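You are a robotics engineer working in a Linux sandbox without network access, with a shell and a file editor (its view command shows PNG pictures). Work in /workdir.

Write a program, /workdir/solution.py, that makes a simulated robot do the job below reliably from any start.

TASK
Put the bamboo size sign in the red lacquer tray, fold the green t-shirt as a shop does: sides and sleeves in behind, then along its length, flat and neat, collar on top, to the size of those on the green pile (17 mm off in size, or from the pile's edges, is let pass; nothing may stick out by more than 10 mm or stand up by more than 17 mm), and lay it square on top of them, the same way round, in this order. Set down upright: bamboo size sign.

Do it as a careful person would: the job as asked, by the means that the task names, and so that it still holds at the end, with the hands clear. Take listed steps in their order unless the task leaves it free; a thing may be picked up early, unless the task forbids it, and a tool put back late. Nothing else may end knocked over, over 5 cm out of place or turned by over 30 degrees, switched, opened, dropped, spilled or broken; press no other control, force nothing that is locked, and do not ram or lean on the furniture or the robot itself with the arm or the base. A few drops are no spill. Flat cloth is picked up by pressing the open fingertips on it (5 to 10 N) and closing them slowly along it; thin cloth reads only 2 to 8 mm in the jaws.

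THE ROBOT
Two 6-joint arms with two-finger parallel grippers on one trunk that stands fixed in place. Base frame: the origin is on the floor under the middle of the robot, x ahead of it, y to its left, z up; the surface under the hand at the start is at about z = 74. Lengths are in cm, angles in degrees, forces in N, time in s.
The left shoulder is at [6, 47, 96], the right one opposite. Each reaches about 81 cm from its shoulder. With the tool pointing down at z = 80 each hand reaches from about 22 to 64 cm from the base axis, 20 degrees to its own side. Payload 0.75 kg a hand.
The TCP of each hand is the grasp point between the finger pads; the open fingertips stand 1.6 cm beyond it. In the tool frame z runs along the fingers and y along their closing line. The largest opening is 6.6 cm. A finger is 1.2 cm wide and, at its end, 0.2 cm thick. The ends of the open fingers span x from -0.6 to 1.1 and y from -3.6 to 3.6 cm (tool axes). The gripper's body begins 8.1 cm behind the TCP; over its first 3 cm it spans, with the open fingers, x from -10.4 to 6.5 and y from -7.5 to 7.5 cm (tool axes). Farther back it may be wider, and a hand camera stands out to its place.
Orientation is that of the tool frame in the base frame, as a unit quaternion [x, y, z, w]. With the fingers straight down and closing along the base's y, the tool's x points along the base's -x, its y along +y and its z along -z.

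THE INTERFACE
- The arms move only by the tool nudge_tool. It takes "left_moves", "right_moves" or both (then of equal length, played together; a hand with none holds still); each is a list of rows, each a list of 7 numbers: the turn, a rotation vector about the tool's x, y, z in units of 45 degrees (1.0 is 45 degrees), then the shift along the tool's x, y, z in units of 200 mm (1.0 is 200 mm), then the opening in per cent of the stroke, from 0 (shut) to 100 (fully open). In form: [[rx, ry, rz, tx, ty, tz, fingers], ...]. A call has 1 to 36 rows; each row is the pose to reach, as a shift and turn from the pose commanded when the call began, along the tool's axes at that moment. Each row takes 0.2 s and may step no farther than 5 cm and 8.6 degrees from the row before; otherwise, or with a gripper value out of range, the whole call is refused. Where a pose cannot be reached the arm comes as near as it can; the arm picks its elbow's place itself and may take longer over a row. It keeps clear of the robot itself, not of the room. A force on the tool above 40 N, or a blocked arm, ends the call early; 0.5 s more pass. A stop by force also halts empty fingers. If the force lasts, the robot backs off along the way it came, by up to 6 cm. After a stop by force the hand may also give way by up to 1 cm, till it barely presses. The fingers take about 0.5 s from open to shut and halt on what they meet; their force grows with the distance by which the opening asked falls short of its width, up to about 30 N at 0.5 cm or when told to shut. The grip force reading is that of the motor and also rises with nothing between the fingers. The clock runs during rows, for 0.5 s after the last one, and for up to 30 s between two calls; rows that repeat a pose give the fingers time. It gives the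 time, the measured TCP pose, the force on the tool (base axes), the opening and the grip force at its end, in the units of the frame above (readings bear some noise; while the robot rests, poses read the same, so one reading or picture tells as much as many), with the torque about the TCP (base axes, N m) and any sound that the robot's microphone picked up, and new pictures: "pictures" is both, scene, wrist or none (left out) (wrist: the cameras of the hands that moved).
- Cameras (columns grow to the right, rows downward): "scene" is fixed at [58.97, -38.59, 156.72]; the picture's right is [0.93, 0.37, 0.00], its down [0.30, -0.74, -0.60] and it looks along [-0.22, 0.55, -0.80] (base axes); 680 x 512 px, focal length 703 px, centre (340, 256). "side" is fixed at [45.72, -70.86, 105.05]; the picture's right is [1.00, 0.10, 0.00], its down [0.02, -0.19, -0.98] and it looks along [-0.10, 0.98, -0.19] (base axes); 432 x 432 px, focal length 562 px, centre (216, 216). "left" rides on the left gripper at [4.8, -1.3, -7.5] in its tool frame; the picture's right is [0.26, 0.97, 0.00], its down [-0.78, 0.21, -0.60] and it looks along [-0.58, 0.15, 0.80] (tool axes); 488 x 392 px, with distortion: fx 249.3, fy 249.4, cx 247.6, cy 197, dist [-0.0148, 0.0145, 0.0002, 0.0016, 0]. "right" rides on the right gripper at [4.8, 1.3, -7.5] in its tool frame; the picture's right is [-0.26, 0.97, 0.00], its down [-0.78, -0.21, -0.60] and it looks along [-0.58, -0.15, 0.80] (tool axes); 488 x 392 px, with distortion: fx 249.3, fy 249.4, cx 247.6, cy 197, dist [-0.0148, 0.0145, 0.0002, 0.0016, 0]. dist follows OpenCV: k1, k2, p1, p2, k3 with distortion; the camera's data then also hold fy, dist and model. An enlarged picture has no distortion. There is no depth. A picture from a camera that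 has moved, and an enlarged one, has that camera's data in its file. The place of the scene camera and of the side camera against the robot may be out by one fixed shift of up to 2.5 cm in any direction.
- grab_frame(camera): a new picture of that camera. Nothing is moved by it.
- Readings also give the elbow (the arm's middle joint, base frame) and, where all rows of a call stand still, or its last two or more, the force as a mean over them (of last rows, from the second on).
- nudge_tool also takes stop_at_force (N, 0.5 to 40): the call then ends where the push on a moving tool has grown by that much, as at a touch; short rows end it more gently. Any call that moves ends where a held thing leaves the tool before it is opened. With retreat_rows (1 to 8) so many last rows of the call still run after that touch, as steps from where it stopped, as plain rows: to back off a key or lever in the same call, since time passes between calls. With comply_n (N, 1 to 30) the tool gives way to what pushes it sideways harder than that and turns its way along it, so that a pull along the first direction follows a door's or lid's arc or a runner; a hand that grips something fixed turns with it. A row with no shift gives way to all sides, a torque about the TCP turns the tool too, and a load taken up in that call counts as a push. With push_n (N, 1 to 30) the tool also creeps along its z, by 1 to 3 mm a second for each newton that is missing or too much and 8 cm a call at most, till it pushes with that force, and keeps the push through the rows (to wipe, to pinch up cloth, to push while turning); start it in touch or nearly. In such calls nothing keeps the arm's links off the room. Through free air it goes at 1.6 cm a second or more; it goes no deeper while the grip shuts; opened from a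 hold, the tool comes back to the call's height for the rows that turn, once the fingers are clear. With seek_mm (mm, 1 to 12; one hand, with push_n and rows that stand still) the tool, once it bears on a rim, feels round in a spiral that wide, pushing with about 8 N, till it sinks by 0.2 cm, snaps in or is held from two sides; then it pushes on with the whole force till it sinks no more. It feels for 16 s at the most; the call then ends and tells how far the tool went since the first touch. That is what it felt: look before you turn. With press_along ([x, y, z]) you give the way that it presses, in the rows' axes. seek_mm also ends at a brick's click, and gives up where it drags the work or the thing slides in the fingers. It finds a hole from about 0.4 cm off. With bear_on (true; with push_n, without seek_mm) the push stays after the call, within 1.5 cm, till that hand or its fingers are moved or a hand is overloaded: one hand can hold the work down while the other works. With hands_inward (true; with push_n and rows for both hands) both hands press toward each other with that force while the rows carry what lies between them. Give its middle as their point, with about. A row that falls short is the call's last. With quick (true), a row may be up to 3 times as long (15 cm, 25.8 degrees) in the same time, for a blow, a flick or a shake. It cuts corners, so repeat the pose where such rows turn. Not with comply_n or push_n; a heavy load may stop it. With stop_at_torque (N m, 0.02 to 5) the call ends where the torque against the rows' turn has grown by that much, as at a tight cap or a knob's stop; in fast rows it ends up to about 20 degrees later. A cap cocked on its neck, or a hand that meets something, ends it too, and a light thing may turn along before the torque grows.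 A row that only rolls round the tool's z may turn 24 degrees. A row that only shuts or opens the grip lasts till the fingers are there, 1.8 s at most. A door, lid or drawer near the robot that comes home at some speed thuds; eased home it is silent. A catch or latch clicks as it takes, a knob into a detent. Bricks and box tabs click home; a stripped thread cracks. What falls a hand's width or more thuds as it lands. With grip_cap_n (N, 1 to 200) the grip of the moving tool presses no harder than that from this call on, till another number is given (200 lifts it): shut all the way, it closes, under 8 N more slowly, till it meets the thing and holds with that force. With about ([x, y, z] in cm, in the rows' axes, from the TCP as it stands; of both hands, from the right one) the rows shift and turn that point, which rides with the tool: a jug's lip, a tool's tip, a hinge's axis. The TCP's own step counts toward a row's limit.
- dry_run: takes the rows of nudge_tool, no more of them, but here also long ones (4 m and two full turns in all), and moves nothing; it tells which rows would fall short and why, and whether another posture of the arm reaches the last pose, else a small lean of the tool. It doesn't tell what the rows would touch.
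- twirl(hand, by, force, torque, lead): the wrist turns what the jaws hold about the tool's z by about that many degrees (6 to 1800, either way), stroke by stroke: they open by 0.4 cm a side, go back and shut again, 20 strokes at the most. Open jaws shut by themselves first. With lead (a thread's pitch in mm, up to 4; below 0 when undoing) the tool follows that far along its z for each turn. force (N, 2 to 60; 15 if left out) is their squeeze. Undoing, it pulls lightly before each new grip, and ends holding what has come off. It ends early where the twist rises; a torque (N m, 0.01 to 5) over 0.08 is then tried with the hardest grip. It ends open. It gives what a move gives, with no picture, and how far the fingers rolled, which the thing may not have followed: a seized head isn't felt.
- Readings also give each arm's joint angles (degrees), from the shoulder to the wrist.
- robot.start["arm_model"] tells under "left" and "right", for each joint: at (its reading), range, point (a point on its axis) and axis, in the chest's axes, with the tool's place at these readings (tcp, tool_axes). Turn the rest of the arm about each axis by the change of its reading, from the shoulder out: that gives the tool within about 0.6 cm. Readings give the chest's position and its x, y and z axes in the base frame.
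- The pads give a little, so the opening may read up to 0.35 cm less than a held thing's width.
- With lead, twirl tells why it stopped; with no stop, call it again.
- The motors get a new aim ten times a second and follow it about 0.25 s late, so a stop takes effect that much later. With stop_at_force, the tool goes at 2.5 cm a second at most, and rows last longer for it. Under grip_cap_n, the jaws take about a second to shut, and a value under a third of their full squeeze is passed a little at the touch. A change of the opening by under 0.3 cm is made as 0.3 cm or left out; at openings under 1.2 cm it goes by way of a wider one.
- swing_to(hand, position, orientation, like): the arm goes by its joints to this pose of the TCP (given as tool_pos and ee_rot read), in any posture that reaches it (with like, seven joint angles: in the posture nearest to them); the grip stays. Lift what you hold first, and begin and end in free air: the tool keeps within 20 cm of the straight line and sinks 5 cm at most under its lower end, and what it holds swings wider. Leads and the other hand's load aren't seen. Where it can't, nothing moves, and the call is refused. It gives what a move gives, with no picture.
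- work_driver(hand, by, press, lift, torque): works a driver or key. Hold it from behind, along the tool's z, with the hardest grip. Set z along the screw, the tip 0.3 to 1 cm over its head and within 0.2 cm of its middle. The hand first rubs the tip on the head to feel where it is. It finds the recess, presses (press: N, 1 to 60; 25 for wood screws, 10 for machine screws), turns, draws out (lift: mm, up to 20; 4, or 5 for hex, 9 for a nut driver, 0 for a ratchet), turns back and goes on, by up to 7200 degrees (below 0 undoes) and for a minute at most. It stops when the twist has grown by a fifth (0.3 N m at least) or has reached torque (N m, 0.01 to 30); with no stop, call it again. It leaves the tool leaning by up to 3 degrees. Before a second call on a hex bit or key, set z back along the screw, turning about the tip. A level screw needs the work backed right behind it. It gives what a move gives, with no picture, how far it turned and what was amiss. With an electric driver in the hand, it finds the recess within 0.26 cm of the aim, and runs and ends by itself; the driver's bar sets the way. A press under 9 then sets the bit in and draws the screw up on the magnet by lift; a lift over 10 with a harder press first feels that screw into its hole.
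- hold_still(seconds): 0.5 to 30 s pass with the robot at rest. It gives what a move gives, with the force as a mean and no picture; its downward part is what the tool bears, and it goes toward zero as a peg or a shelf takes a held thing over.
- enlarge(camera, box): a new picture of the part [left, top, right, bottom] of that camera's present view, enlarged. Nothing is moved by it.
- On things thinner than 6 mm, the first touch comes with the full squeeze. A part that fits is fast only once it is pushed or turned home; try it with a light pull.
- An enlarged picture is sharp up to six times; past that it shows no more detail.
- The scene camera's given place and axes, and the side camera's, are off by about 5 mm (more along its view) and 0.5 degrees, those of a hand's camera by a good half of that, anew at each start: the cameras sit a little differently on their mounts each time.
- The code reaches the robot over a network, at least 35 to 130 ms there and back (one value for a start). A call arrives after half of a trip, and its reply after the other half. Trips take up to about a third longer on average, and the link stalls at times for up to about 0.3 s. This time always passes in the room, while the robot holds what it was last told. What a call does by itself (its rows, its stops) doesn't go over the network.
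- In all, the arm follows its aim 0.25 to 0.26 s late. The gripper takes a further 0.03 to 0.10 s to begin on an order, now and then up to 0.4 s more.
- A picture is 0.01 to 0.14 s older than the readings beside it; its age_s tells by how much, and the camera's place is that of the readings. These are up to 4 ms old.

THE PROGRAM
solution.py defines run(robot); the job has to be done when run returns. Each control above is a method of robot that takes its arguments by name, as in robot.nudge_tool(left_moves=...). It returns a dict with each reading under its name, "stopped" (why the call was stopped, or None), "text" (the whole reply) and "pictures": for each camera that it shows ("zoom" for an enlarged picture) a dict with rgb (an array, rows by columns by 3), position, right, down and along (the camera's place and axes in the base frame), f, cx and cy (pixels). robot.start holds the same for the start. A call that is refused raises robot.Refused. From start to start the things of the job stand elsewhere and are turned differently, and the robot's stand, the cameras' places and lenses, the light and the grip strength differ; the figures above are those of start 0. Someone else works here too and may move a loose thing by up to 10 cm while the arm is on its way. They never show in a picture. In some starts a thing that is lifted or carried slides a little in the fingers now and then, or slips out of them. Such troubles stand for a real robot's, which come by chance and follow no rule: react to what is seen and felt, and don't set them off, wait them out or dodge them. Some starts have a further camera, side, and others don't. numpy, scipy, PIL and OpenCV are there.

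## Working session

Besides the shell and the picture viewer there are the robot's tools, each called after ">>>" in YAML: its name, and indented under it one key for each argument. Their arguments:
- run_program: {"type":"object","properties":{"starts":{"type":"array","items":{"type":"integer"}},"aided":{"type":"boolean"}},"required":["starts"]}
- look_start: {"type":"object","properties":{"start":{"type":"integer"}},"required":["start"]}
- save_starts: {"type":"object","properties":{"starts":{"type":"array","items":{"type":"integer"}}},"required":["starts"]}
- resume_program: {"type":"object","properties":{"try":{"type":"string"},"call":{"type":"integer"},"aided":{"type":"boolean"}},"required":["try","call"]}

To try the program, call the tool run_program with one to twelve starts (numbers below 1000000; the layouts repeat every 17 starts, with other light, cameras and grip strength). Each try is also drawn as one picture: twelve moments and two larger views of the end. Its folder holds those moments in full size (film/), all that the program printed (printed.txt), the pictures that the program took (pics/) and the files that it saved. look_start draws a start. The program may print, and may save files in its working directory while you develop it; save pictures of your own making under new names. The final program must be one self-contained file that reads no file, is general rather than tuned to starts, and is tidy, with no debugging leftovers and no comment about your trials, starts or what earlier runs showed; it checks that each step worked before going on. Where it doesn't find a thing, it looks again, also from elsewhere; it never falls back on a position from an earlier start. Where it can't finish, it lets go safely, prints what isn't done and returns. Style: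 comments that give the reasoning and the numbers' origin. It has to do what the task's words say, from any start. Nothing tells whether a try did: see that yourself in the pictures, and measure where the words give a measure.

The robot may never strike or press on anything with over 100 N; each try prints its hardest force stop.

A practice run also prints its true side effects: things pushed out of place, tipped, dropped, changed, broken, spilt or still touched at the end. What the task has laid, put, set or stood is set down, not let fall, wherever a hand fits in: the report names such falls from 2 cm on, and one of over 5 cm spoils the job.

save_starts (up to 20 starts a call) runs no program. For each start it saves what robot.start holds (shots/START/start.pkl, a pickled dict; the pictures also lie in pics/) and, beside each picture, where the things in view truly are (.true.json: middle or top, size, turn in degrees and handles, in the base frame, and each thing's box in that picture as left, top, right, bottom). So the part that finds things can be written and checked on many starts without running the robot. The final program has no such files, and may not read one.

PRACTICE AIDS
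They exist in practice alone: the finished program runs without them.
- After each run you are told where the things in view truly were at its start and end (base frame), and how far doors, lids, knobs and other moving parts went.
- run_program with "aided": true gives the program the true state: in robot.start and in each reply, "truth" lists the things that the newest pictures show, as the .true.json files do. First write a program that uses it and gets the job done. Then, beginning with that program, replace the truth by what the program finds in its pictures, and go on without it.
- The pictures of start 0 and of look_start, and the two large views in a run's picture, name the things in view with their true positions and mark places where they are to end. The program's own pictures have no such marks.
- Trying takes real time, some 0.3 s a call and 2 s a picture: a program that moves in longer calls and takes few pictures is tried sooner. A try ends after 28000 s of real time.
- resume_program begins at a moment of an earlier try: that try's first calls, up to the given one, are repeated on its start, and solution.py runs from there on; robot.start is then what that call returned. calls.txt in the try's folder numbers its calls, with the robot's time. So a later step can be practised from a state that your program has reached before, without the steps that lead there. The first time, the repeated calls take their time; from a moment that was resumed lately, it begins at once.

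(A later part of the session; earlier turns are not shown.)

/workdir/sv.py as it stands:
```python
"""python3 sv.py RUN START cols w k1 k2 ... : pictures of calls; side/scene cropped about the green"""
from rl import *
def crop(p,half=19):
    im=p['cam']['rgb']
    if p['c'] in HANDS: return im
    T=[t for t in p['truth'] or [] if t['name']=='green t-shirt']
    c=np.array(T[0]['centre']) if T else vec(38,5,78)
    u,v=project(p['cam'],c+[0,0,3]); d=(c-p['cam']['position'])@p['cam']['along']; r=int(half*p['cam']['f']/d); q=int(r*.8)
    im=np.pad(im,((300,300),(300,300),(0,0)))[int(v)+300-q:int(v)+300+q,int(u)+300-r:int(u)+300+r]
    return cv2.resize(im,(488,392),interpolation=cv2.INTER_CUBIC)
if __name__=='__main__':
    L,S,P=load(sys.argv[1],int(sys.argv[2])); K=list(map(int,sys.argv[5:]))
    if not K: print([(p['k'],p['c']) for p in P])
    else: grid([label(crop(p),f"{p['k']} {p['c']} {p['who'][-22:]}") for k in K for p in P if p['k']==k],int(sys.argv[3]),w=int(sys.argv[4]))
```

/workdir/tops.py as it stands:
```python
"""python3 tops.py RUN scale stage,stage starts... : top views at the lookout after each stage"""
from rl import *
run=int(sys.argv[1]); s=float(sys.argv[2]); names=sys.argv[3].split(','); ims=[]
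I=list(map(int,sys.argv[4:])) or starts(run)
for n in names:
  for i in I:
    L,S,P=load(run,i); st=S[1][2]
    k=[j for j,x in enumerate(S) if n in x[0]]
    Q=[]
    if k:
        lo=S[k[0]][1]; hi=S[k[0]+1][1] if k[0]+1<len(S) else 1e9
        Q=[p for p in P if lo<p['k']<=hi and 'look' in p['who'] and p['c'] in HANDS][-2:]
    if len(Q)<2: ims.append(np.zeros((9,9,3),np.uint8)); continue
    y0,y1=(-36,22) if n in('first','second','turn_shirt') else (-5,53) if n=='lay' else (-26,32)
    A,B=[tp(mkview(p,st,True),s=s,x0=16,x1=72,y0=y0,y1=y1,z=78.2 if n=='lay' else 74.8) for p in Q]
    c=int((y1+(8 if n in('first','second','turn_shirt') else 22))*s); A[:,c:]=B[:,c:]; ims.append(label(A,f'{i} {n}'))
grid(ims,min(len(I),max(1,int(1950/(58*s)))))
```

View /workdir/v/a.jpg

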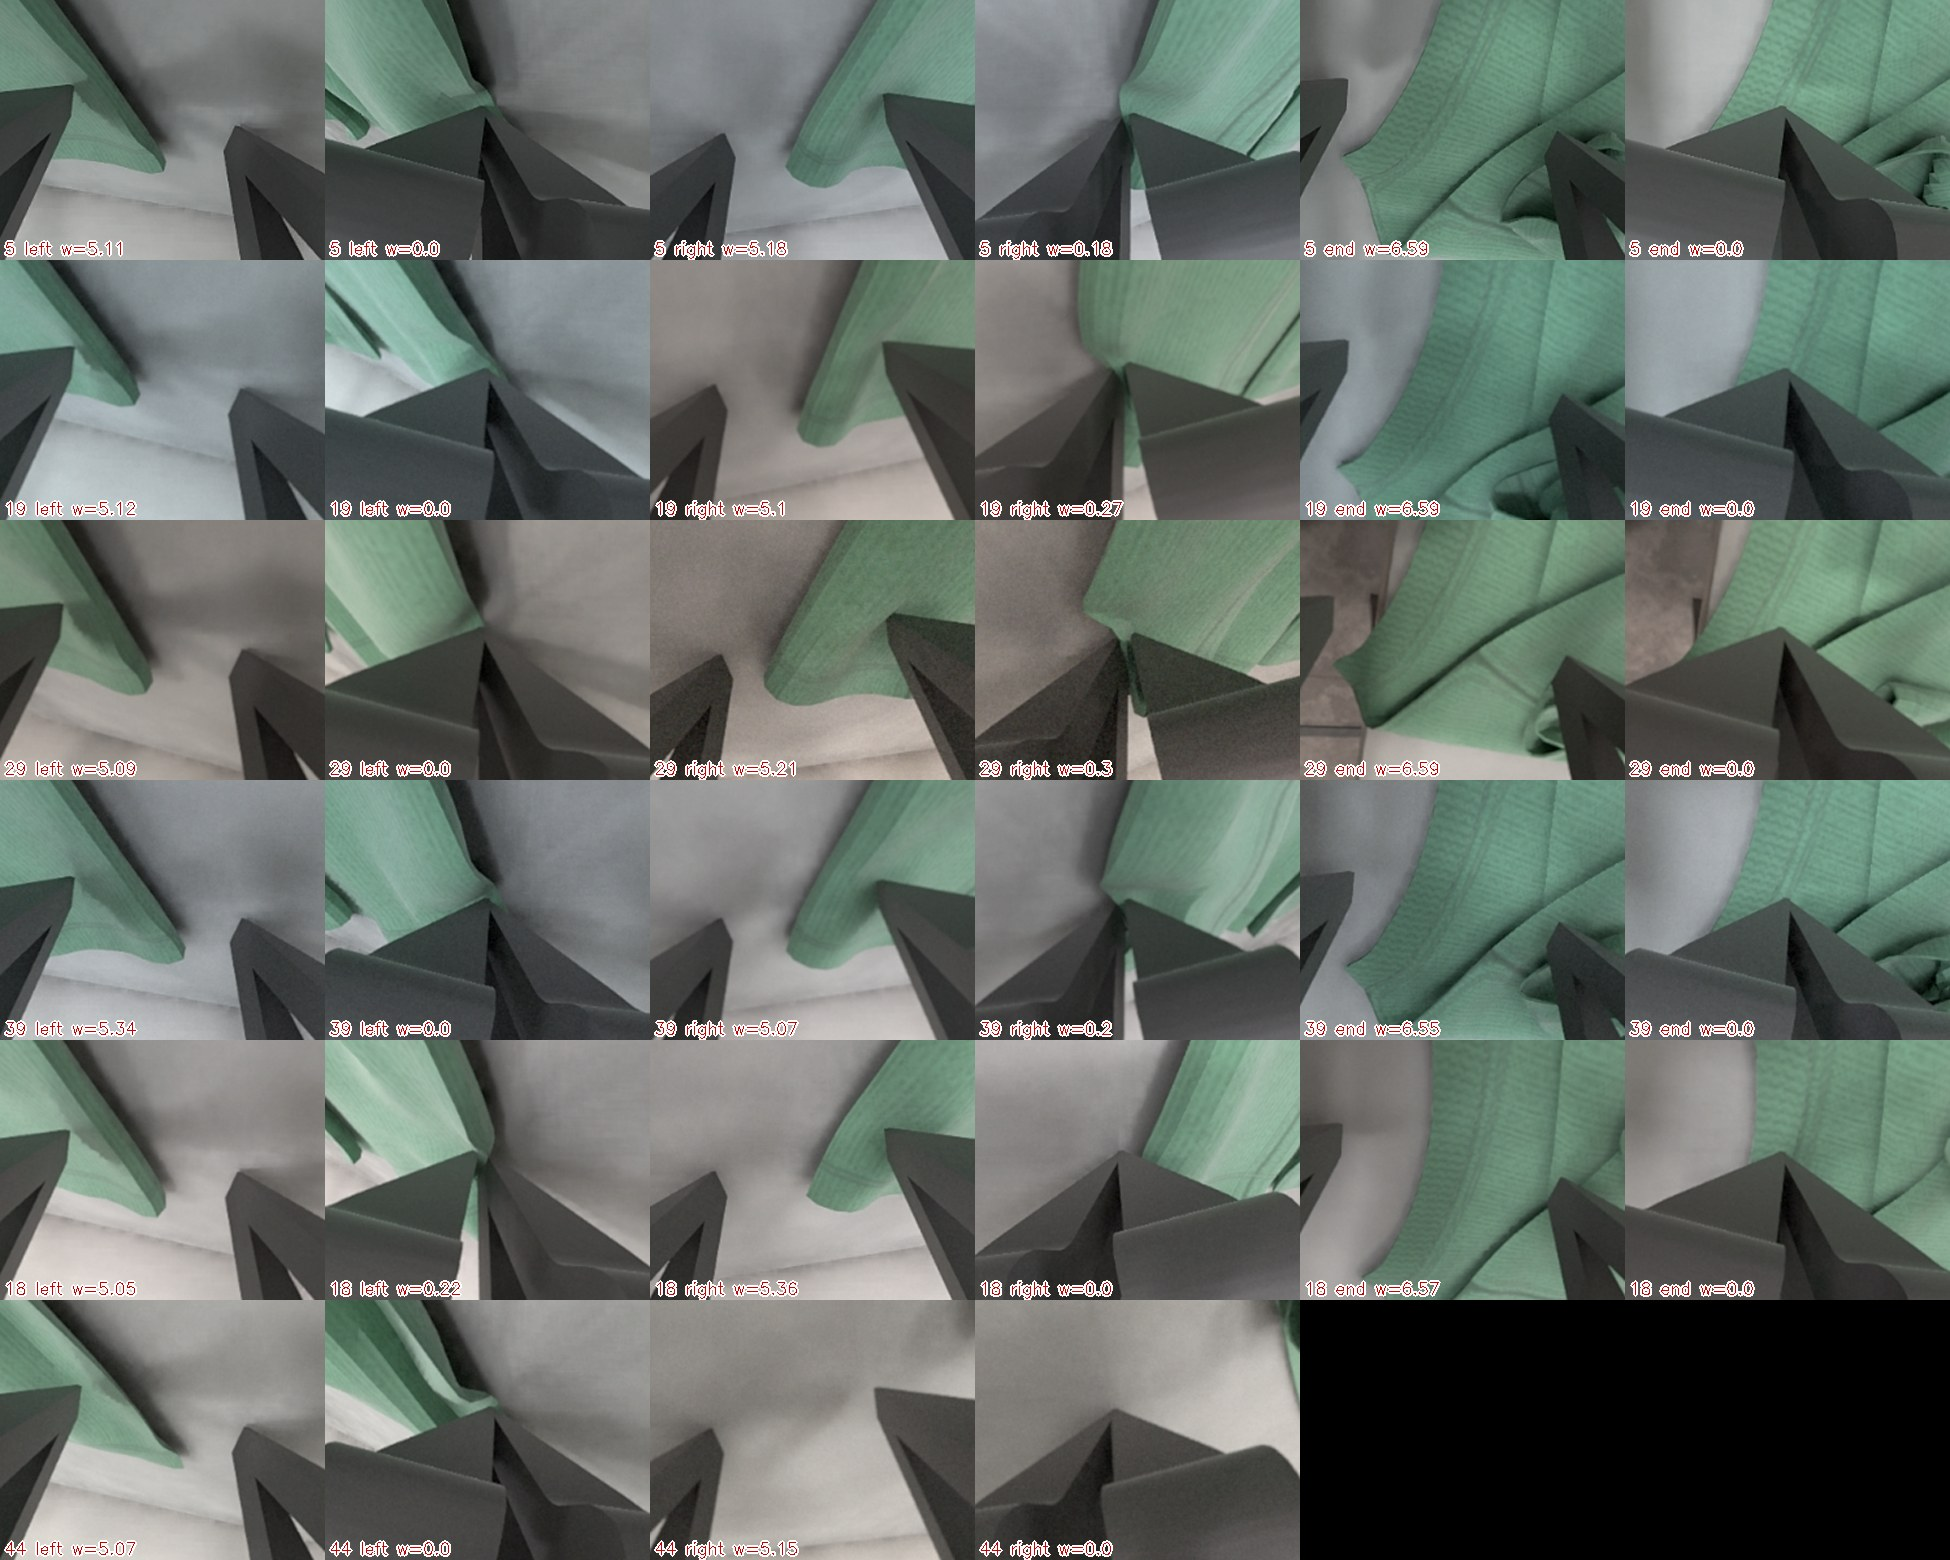

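```bash
cd /workdir && sed -n '/def turn_strip/,$p' runs/010_start0/solution.py | sed -n '1,62p'; sed -n '/== fold_in_half/,/== lay/p' runs/010_start0/log.txt | cut -c1-200; python3 sv.py 10 0 1 1 | tail -c 700; cat mock.py
```

```text
    def turn_strip(self):
        """Slide the strip round till it lies beside the pile, its collar toward the robot."""
        self.measure_strip()
        strip, pile = self.shirt, self.pile[0]
        centre = strip.point(22.5)
        # 33 cm from the pile's middle leaves room for the leaning hand between the two.
        end = vec(43.5, pile.pose[1] - 33.5 + (43.5 - pile.pose[0]) * np.tan(np.radians(pile.yaw)), TABLE)
        stages = [((180 + pile.yaw - strip.yaw) * s, vec(np.interp(s, (0, 0.6, 0.8, 1), (centre[0], 42, 42, end[0])),
                                                          np.interp(s, (0, 0.4, 1), (centre[1], centre[1], end[1])), TABLE))
                  for s in np.arange(1, 13) / 12]
        self.slide({"left": strip.point(36), "right": strip.point(10)}, {"left": -90, "right": 10}, centre, stages, 3 * LAYER)
        strip.pose[2] = 180 + pile.yaw
        self.look()

    def fold_in_half(self):
        """Take both shoulders from the side and turn the collar half over onto the hem half."""
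        outline, _ = self.measure_strip()
        strip, pile = self.shirt, self.pile[0]
        held = side_of(outline, strip, 0, -2.5, 2.5).mean() - 4.8
        ahead = strip.yaw - 180
        signs = {"left": 1, "right": -1}
        depth = 2.6
        edges = {hand: (strip.point(held, -sign * side_of(outline, strip, -90 * sign, held - 4, held + 2).mean()), ahead + 90 * sign, ahead)
                 for hand, sign in signs.items()}
        offsets = self.clamp(edges, [outline, *self.pile], depth, 5.2, (9, 28), 2 * LAYER)
        spread = np.linalg.norm(edges["left"][0] - edges["right"][0]) / 2 - depth + 0.3
        start = (edges["left"][0] + edges["right"][0]) / 2
        forward, leftward = heading(ahead), heading(ahead + 90)
        crease = max((pile.point(-PACKET_LENGTH / 2) - start) @ forward, 22.5 - start[0])
        reach = PACKET_LENGTH - (COLLAR - NECK + 4.8)
        path = ((0, 4, 0), (crease / 3, 12, 40), (crease, P['top'], 75), (crease + 0.5, 19, 90), (crease + 0.4 * reach, 15.5, 115),
                (crease + 0.75 * reach, 10.5, 145), (crease + 0.95 * reach, 6, 170), (crease + reach + 0.4, 3.6, 180))

        def pose(hand, along, z, roll):
            sign = signs[hand]
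            flat = lean(90 - 35 * np.cos(np.radians(roll)), ahead - 90 * sign) @ down(ahead)
            turn = lean(-15 * np.sin(np.radians(roll)), ahead - 90 * sign) @ about(leftward, roll) @ flat
            return start + offsets[hand] + along * forward + sign * spread * leftward + z * UP, turn

        self.carry({hand: [pose(hand, *p) for p in path[:4]] for hand in HANDS})
        snap('side', 'scene', 'left')
        self.carry({hand: [pose(hand, *p) for p in path[4:]] for hand in HANDS})
        snap('scene', 'left')
        self.let_go({hand: 3.8 * sign * leftward + 2.4 * UP for hand, sign in signs.items()})
        # The wrists are near the end of their roll, and have to go back the way they came.
        self.arms.travel({hand: [(self.arms.aim[hand][0] + rise * (UP + 0.6 * sign * leftward), down(sign * yaw))
                                 for rise, yaw in ((8, 100), (16, 0))] for hand, sign in signs.items()})
        self.shirt.pose = vec(*(start + (crease + PACKET_LENGTH / 2) * forward)[:2], ahead)
        note('packet aim', self.shirt.pose)
        self.look()
        snap('side', 'scene')

    def measure_packet(self):
        packet = folded_shirt(TABLE + 2.6)
        match = search(self.views, packet, self.shirt.yaw + np.arange(-15, 16, 5)) if 0 else 0
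        packet.pose = self.shirt.pose.copy()
        outline = cloth_outline(self.views, self.pile, TABLE + 0.8, TABLE + 2.0)
        for _ in range(2):
            left, right = side_of(outline, packet, 90, -9, 7), side_of(outline, packet, -90, -9, 7)
            crease = side_of(outline, packet, 180, -7, 7)
            collar = np.percentile(packet.local(outline.points)[:, 0], 98)
            slant = np.degrees((np.diff(left - right)[0] / 16 + np.diff(crease)[0] / 14) / 3)
== fold_in_half (after call 70) cpu=2.1
  # strip 0.85 [66.36, -1.8, 179.61] [16.54, 17.31] [43.26, 43.1]
[71] clamp.hover.travel t=96.7 | l [28.1, 7.6, 83.9] F=[-3, 6, 0] w=5.19 g=0 | r [27.1, -10.5, 84.4] F=[0, -1, 2] w=5.16 g=0
[72] fold_in_half.clamp.hover t=98.1 | l [28.5, 7.2, 77.6] F=[0, 0, 2] w=5.19 g=0 | r [27.4, -10.1, 77.7] F=[1, 0, 2] w=5.16 g=0
  # hand error left [-0.18, -0.24, 0.22, 0.52, -0.56, 2.25] [0.3, 0.0, 0.04]
  # hand error right [-0.38, -0.21, 0.13, -0.14, 0.35, 0.68] [0.21, 0.0, 0.0]
[75] clamp.press.shift t=100.5 | l [28.2, 7.5, 75.1] F=[0, -1, 2] w=5.19 g=0 | r [27.7, -10.5, 75.1] F=[-4, -5, 2] w=5.16 g=0
[78] fold_in_half.clamp.shut t=102.6 | l [28.3, 3.9, 74.5] F=[0, 0, 4] w=0.35 g=29 | r [28.1, -6.5, 74.7] F=[1, 0, 4] w=0.29 g=28
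[81] _run_code.fold_in_half.carry t=107.2 | l [23.7, 5.2, 93.3] F=[1, 0, 3] w=0.32 g=28 | r [22.7, -7.8, 93.3] F=[1, 1, 3] w=0.29 g=27
[85] _run_code.fold_in_half.carry t=110.8 | l [39.2, 5.1, 77.6] F=[-5, 3, 3] w=0.32 g=28 | r [38.1, -7.7, 77.6] F=[-6, -3, 2] w=0.29 g=28
[88] _run_code.fold_in_half.let_go t=112.5 | l [39.1, 5.1, 77.6] F=[-1, 0, 0] w=2.44 g=0 | r [38.1, -7.7, 77.6] F=[2, 1, -1] w=2.38 g=0
[90] fold_in_half.let_go.carry t=114.3 | l [39.4, 9.7, 86.7] F=[5, -4, -4] w=2.44 g=0 | r [38.2, -12.1, 86.5] F=[3, 2, -4] w=2.38 g=0
[91] _run_code.fold_in_half.travel t=116.9 | l [39.5, 19.3, 102.4] F=[0, 0, -2] w=2.44 g=0 | r [38.0, -21.9, 102.4] F=[0, 0, -4] w=2.38 g=0
  # packet aim [33.7, -1.63, -0.39]
[92] fold_in_half.look.travel t=118.9 | l [31.2, 39.0, 115.9] F=[0, -1, -3] w=6.61 g=0 | r [38.9, -37.2, 112.8] F=[0, 2, -4] w=6.58 g=0
== lay_on_pile (after call 96) cpu=2.5
'right'), (33, 'left'), (34, 'right'), (40, 'side'), (43, 'left'), (44, 'right'), (47, 'left'), (48, 'right'), (50, 'left'), (51, 'right'), (53, 'left'), (54, 'right'), (57, 'side'), (60, 'left'), (61, 'right'), (62, 'side'), (69, 'left'), (70, 'right'), (73, 'left'), (74, 'right'), (76, 'left'), (77, 'right'), (79, 'left'), (80, 'right'), (82, 'side'), (83, 'scene'), (84, 'left'), (86, 'scene'), (87, 'left'), (89, 'side'), (93, 'left'), (94, 'right'), (95, 'side'), (96, 'scene'), (99, 'left'), (101, 'left'), (103, 'left'), (105, 'side'), (106, 'scene'), (107, 'left'), (108, 'right'), (110, 'scene'), (111, 'left'), (113, 'side'), (116, 'left'), (117, 'right'), (118, 'scene'), (119, 'side')]
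"""stand-in with drawn pictures: catches exceptions, refused rows, joint limits and near collisions before a slow real run"""
import os,sys,numpy as np,cv2,kin,itertools
from c2 import *
def box(x,y,z,n=(3,3,2)): return np.array(list(itertools.product(*[np.linspace(*r,k) for r,k in zip((x,y,z),n)])))
BODY=np.vstack([box((-2.5,2.5),(-7.5,7.5),(-11.1,-8.1),(3,7,2)),box((3.5,6.5),(-2.3,2.3),(-9.5,-7)),box((-10.4,-3),(-2.5,2.5),(-14,-8.1),(4,3,3)),box((-3.5,3.5),(-3,3),(-21,-11),(3,3,4))])
class Mock:
    class Refused(Exception): pass
    def __init__(s,i):
        s.start=start(i); s.t=0; s.o={h:100 for h in HANDS}; s.T=true_shapes(truth(i)); s.stage=''; s.worst={}
        s.P={h:(np.array(s.start[h+'_tool_pos'],float),Rotation.from_quat(s.start[h+'_ee_rot']).as_matrix()) for h in HANDS}; s.P0=dict(s.P)
        s.J={h:kin.joints(h,*s.P[h]) for h in HANDS}; s.wall=round((s.T[1].pose[0]-33.3)/5)*5+72.5
        s.fing={h:cv2.morphologyEx((s.start['pictures'][h]['rgb'].max(2)<70).astype(np.uint8),cv2.MORPH_OPEN,np.ones((7,7)))>0 for h in HANDS}
        for h in HANDS: s.fing[h][:100]=0
    def rep(s):
        r=dict(s.start); r.update(time=round(s.t,1),stopped=None,text='',pictures={})
        for h,(p,R) in s.P.items():
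            p=p.copy(); p[2]+=max(0,74.1-(p+1.6*R[:,2])[2]); r[h+'_gripper_force']=25.
            r[h+'_tool_pos']=list(p); r[h+'_ee_rot']=list(Rotation.from_matrix(R).as_quat()); r[h+'_width']=max(2.9 if 'sign' in s.stage else 1.0 if 'pile' in s.stage else .4,s.o[h]*.066)
        return r
    def low(s,k,v):
        k=(s.stage,k); s.worst[k]=min(s.worst.get(k,1e9),v)
    def check(s,hands):
        B={h:s.P[h][0]+BODY@s.P[h][1].T for h in HANDS}
        s.low('hands',cKDTree(B['left']).query(B['right'])[0].min()-1)
        for h in hands:
            p,R=s.P[h]; j=kin.joints(h,p,R); alt=j+[0,0,0,180,-2*j[4],180]
            C=[s.J[h]+wrap(x-s.J[h]) for x in (j,alt)]; j=min(C,key=lambda x:abs(x-s.J[h]).sum())
            os.environ.get('J')==s.stage+h[0] and print(j.round(),(p+1.6*R[:,2]).round(1),R[:,2].round(2)); s.low(h[0]+' jump',(45-abs(j-s.J[h]).max())/5); s.J[h]=j
            s.low(h[0]+' j4',(175-abs(j[3]))/4); s.low(h[0]+' j6',(175-abs(j[5]))/4); s.low(h[0]+' j5',min(126-j[4],j[4]+105)/2); s.low(h[0]+' sing',abs(j[4])/5)
            s.low(h[0]+' reach',G['spare_reach'](h,p+1.6*R[:,2],R)+1.2)
            b=B[h]; s.low(h[0]+' table',b[:,2].min()-74); s.low(h[0]+' wall',s.wall-b[:,0].max()); s.low(h[0]+' platform',np.maximum(b[:,0]-17.5,b[:,2]-83.3).min())
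            for n,t,d,z in (('pile',s.T[1],(12,10.5),78.2),('sign',s.T[4],(4.5,1.5),s.T[4].levels[-1])):
                s.low(h[0]+' '+n,np.maximum((abs(t.local(b))-d).max(1),b[:,2]-z).min())
    def nudge_tool(s,left_moves=None,right_moves=None,quick=False,**kw):
        k=3 if quick else 1; M={h:m for h,m in (('left',left_moves),('right',right_moves)) if m is not None}; P0=dict(s.P)
        n,=set(map(len,M.values())); assert 1<=n<=36
        for i in range(n):
            for h in M:
                m=np.array(M[h][i]); p0,R0=P0[h]; p=p0+R0@m[3:6]*20; R=R0@Rotation.from_rotvec(m[:3]*np.pi/4).as_matrix()
                assert np.linalg.norm(p-s.P[h][0])<=5*k and np.degrees(Rotation.from_matrix(R.T@s.P[h][1]).magnitude())<=8.6*k,'row too long'
                s.P[h]=(p,R); s.o[h]=m[6]
            s.check(M)
        if 'push_n' in kw and 'sign' not in s.stage:
            for h in M:
                p,R=s.P[h]; s.P[h]=(p+R[:,2]*(74.1-.11*kw['push_n']-(p+1.6*R[:,2])[2])/R[2,2],R)
        s.t+=.2*n+.6; return s.rep()
    def grab_frame(s,camera):
        pic=dict(s.start['pictures'][camera])
        if camera in HANDS:
            M=s.P[camera][1]@s.P0[camera][1].T; pic['position']=s.P[camera][0]+M@(pic['position']-s.P0[camera][0])
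            for k in('right','down','along'): pic[k]=M@pic[k]
        im=np.full_like(pic['rgb'],160); A=np.column_stack([pic[k] for k in('right','down','along')])
        for t in (s.T[3],s.T[2],s.T[1],s.T[0],s.T[4]):
            for z in np.linspace(t.levels[0],t.levels[-1],12):
                d=(np.column_stack([t.points@t.axes().T+t.pose[:2],np.full(len(t.points),z)])-pic['position'])@A; d=d[d[:,2]>1]
                if len(d)>2: cv2.fillPoly(im,[np.int32((d[:,:2]/d[:,2:]*pic['f']+[pic['cx']-.5,pic['cy']-.5])*8)],{'green':(75,130,90),'red':(130,50,45),'wood':(190,150,90)}[t.colour],shift=3)
        if camera in HANDS: im[s.fing[camera]]=35
        pic['rgb']=im; r=s.rep(); r['pictures']={camera:pic}; return r
    def hold_still(s,seconds): s.t+=seconds; return s.rep()
    def swing_to(s,hand,position,orientation,like=None): s.P[hand]=(np.array(position),Rotation.from_quat(orientation).as_matrix()); s.t+=1; return s.rep()
    def advance(s,job):
        T=s.T; pile=T[1]
        def cut(lo,hi,pose): T[0]=Shape.polygon('green',[p for k,p in enumerate([(a,np.clip(b,lo,hi)) for a,b in flat_shirt().points[::3]]) ] and dedupe([(a,np.clip(b,lo,hi)) for a,b in flat_shirt().points[::3]]),[74.4]); T[0].pose=vec(*pose)
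        if s.moved<3: return
        if s.stage=='move_sign': T[4]=sign_shape(74.5); T[4].pose=T[3].pose
        if s.stage=='turn_shirt': T[0].pose=vec(job.middle,-30.5,88)
        if s.stage=='fold_first_side': cut(-9.4,30,(52.6,-29,91))
        if s.stage=='fold_second_side': cut(-9.4,9.4,(52.6,-29,91))
        if s.stage=='turn_strip': cut(-9.4,9.4,(min(65,job.middle+20),-1,179))
        if s.stage=='fold_in_half': T[0]=folded_shirt(76.6); T[0].pose=job.shirt.pose+[.5,.5,2]
        if s.stage=='lay_on_pile': T[0]=folded_shirt(80.8); T[0].pose=pile.pose
def dedupe(P): return [p for p,q in zip(P,[(1e9,1e9)]+P) if np.hypot(p[0]-q[0],p[1]-q[1])>.01]
if __name__=='__main__':
  for i in map(int,sys.argv[2:]):
    G={}; exec(compile(open('solution.py').read(),'solution.py','exec'),G); G['startno']=lambda:i; G['STOP_AT']=None; m=Mock(i%17); m.moved=0
    if sys.argv[1]=='q': G['_log']=lambda *a: print(*a) if 'Traceback' in str(a[0]) else None
    st,lk,nt=G['stage'],G['Job'].look,m.nudge_tool
    def stage(job,name): m.stage=name; m.moved=0; st(job,name)
    def look(job,*a,**k): m.advance(job); return lk(job,*a,**k)
    def nudge(**k): m.moved+=1; return nt(**k)
    G['stage']=stage; G['Job'].look=look; m.nudge_tool=nudge
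    G['run'](m); print(i,'sim time',round(m.t),{' '.join(k):round(float(v),1) for k,v in m.worst.items() if v<1.8})
```

```bash
cd /workdir && python3 sv.py 10 0 4 480 76 79 82 83 84 86 87 95 && cp v/a.jpg v/b.jpg && python3 tops.py 11 8 second
```

```text
(no output)
```

View /workdir/v/b.jpg

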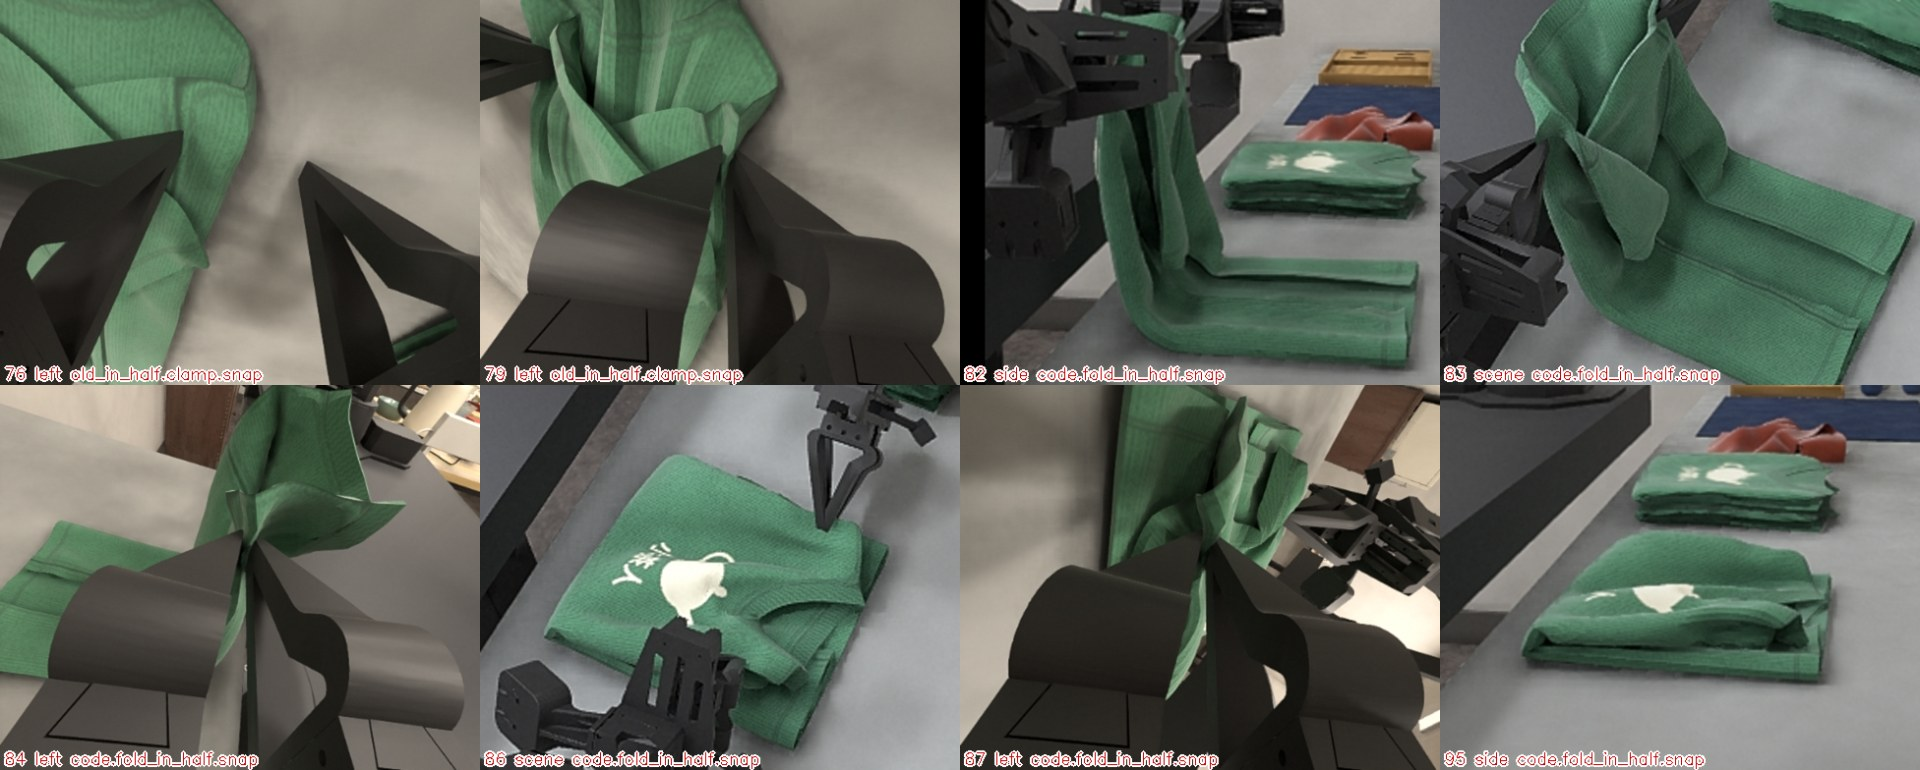

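View /workdir/v/a.jpg

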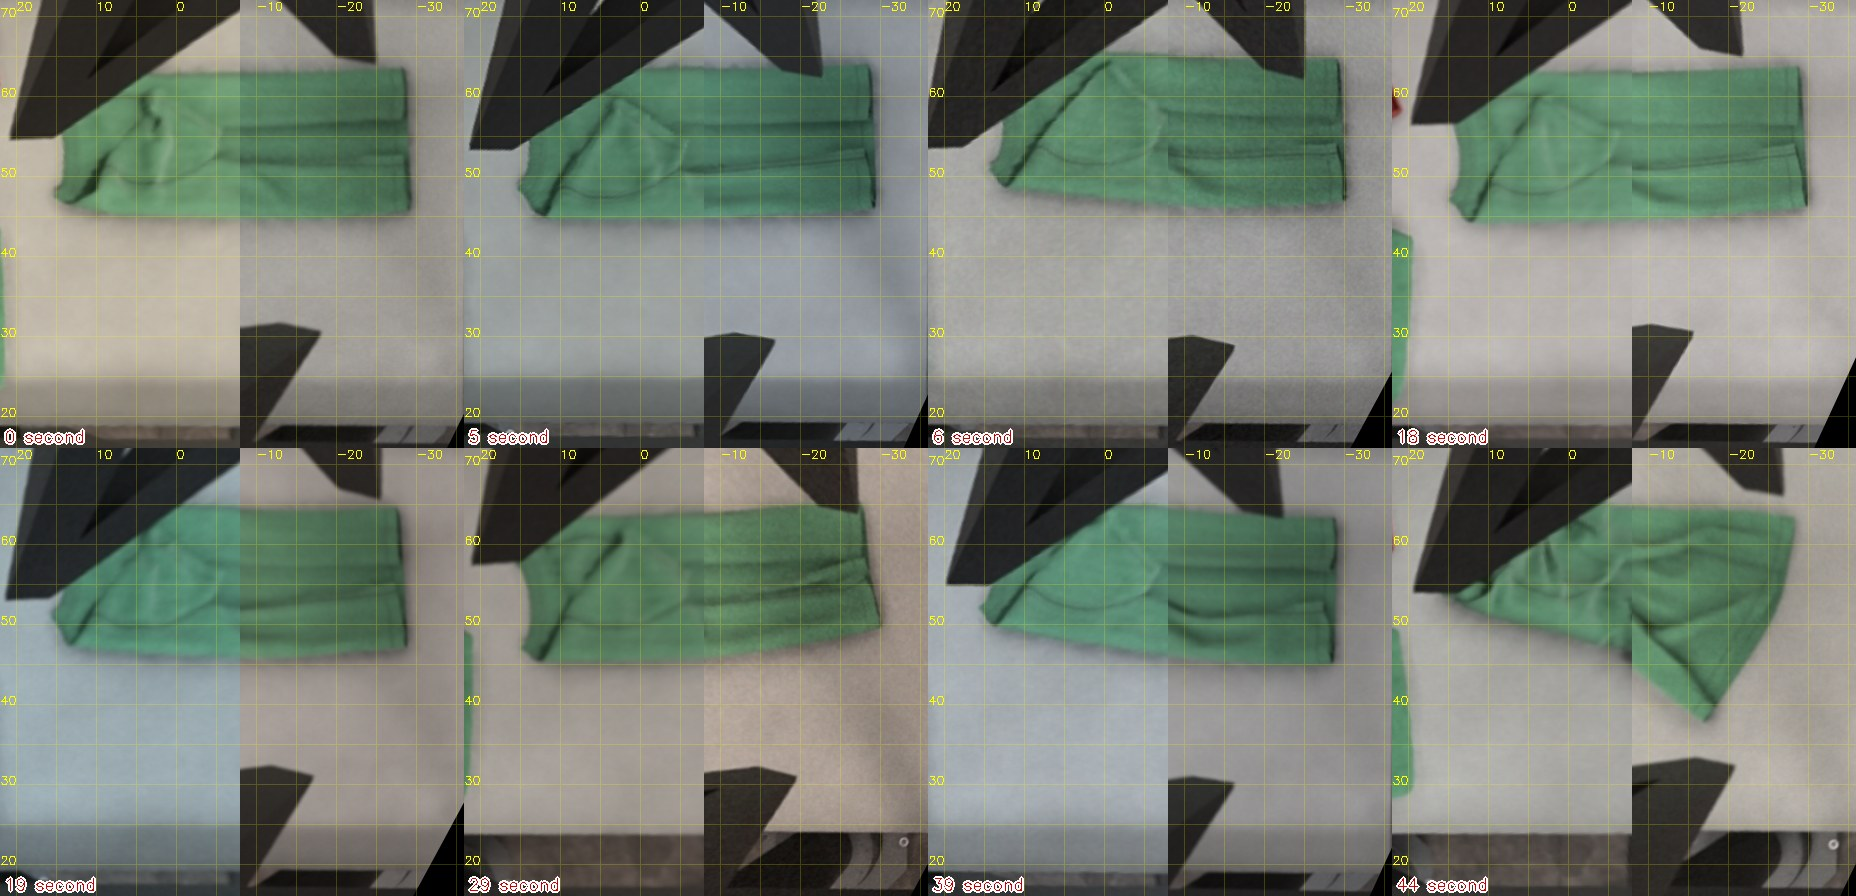

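```bash
cd /workdir && sed -n '/== fold_first/,/== turn_strip/p' runs/011_start44/log.txt | cut -c1-200; for s in 0 5 6 18 19 29 39; do echo $s $(grep -E "pinch.shut|second_side.clamp.shut" runs/011_start$s/log.txt | grep -o "w=[0-9.]*") $(grep "# strip" runs/011_start$s/log.txt|cut -c10-); done; python3 sv.py 11 44 4 400 33 34 44 48 51 54 57 62
```

```text
== fold_first_side (after call 30) cpu=1.1
  # part [37.08, -34.69, 61.57] 1.0
  # part [50.61, -30.39, 87.09] 1.0
[31] pinch.hover.travel t=36.7 | l [47.0, 4.6, 84.2] F=[-9, 9, 0] w=3.61 g=0 | r [41.7, -26.3, 84.1] F=[2, 0, 2] w=3.61 g=0
[32] fold_first_side.pinch.hover t=38.1 | l [47.3, 4.4, 77.3] F=[-1, 1, 2] w=3.61 g=0 | r [41.8, -26.2, 77.1] F=[2, 0, 2] w=3.61 g=0
  # hand error left [0.26, 0.11, 0.37, -0.77, 1.18, -1.71] [0.52, 0.0, 0.0]
  # hand error right [0.2, 0.43, -0.01, 0.62, -0.51, 1.47] [0.22, 0.0, 0.0]
[35] pinch.press.shift t=41.8 | l [46.3, 4.4, 74.2] F=[-4, 6, 8] w=3.56 g=0 | r [41.2, -26.5, 74.3] F=[-1, -1, 8] w=3.58 g=0
[36] fold_first_side.pinch.shut t=45.0 | l [46.5, 4.2, 74.1] F=[5, -6, 10] w=0.34 g=25 | r [41.2, -26.5, 74.3] F=[0, -1, 9] w=0.17 g=25
[37] fold_first_side.carry t=49.5 | l [23.9, 10.4, 111.7] F=[0, 0, -4] w=0.31 g=25 | r [23.5, -25.8, 112.3] F=[2, 1, -4] w=0.17 g=25
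[38] fold_first_side.carry t=54.6 | l [61.3, 10.3, 75.4] F=[-3, 1, 3] w=0.31 g=25 | r [60.7, -25.3, 75.0] F=[-10, -4, 2] w=0.17 g=25
[39] fold_first_side t=55.6 | l [61.5, 10.4, 75.4] F=[0, -2, 2] w=2.41 g=0 | r [60.9, -25.3, 75.1] F=[-2, -1, 2] w=2.38 g=0
[41] fold_first_side.carry t=57.3 | l [63.2, 11.2, 80.4] F=[0, -1, -4] w=2.41 g=0 | r [63.1, -26.0, 81.4] F=[7, 4, -3] w=2.38 g=0
[42] fold_first_side.look.travel t=59.6 | l [31.1, 38.6, 115.8] F=[-1, -1, -3] w=6.61 g=0 | r [39.9, -36.7, 113.0] F=[-1, 0, -4] w=6.61 g=0
== fold_second_side (after call 44) cpu=1.5
  # part [58.76, -27.3, 94.32] 0.91
  # part [47.64, -25.01, 70.63] 0.78
  # far [16.57, 2.72]
[45] clamp.hover.travel t=62.0 STOP=stopped in row 6 (left hand): the force on the tool passed its limit at 40 N (the readings are from after the stop) (hand on the other arm); the commanded pose is n
   TEXT ['stops so far: 1, the hardest at 40 N', 'stopped in row 6 (left hand): the force on the tool passed its limit at 40 N (the readings are from after the stop) (hand on the other arm); the comma
[46] fold_second_side.clamp.hover t=63.4 | l [32.3, 5.5, 76.7] F=[-3, 19, -4] w=4.62 g=0 | r [34.2, -18.5, 77.7] F=[0, -14, 8] w=4.62 g=0
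   TEXT ['stops so far: 1, the hardest at 40 N']
  # hand error left [0.09, 0.01, -0.01, -0.84, -0.01, -0.76] [0.28, 0.0, 0.0]
  # hand error right [0.27, 1.05, 0.16, -0.25, -0.4, 3.34] [0.39, 0.0, 0.0]
[49] clamp.press.shift t=65.4 STOP=stopped in row 7 (left hand): the force on the tool passed its limit at 40 N (the readings are from after the stop) (hand on the other arm); the commanded pose is no
   TEXT ['stops so far: 2, the hardest at 40 N', 'stopped in row 7 (left hand): the force on the tool passed its limit at 40 N (the readings are from after the stop) (hand on the other arm); the comma
[52] fold_second_side.clamp.shut t=67.4 | l [34.2, 3.9, 74.1] F=[-4, 4, 7] w=0.5 g=3 | r [35.7, -21.5, 75.2] F=[-4, -4, 2] w=0.0 g=20
   TEXT ['stops so far: 2, the hardest at 40 N']
[55] fold_second_side.carry t=71.5 | l [58.8, 3.9, 75.6] F=[-9, 6, 2] w=0.25 g=25 | r [59.4, -19.0, 75.8] F=[-1, -1, 2] w=0.0 g=20
   TEXT ['stops so far: 2, the hardest at 40 N']
  # ends [-0.25, -0.33, -0.4] [0.03, 0.04, 0.4]
[56] fold_second_side.let_go t=73.1 | l [58.8, 3.9, 75.6] F=[-10, 7, 1] w=2.44 g=0 | r [59.4, -19.1, 75.7] F=[-3, -2, 2] w=2.41 g=0
   TEXT ['stops so far: 2, the hardest at 40 N']
[58] fold_second_side.let_go.carry t=74.8 | l [62.2, 2.4, 80.4] F=[0, -1, -4] w=2.44 g=0 | r [62.5, -17.5, 80.9] F=[0, 0, -3] w=2.41 g=0
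   TEXT ['stops so far: 2, the hardest at 40 N']
[59] fold_second_side.look.travel t=77.2 | l [30.9, 38.9, 114.8] F=[0, -1, -4] w=6.61 g=0 | r [40.0, -37.5, 113.6] F=[-1, 0, -4] w=6.58 g=0
   TEXT ['stops so far: 2, the hardest at 40 N']
== turn_strip (after call 62) cpu=1.8
0 w=0.32 w=0.32 w=0.23 w=0.23 0.89 [54.03, -28.95, 90.22] [18.62, 17.28] 0.85 [65.14, -0.85, 180.08] [18.18, 16.71]
5 w=0.7 w=0.74 w=0.22 w=0.18 0.88 [54.76, -29.14, 91.4] [18.31, 18.69] 0.79 [65.76, -1.69, 179.55] [17.81, 18.43]
6 w=0.53 w=0.61 w=0.25 w=0.21 0.88 [54.92, -29.85, 87.22] [18.62, 17.64] 0.79 [65.78, -3.34, 176.54] [18.58, 18.01]
18 w=0.34 w=0.37 w=0.25 w=0.22 0.89 [54.7, -29.38, 92.04] [17.94, 18.51] 0.88 [65.28, -2.58, 178.55] [17.39, 17.68]
19 w=0.34 w=0.35 w=0.22 w=0.22 0.88 [55.15, -28.36, 89.28] [17.99, 18.6] 0.76 [66.24, -2.69, 176.57] [18.02, 18.87]
29 w=0.32 w=0.3 w=0.23 w=0.21 0.88 [56.78, -28.89, 94.46] [17.01, 18.24] 0.81 [65.76, -1.55, 179.97] [18.1, 17.1]
39 w=0.35 w=0.35 w=0.23 w=0.2 0.87 [53.47, -28.82, 84.33] [19.15, 16.92] 0.8 [65.65, -1.23, 180.65] [18.53, 17.18]
```

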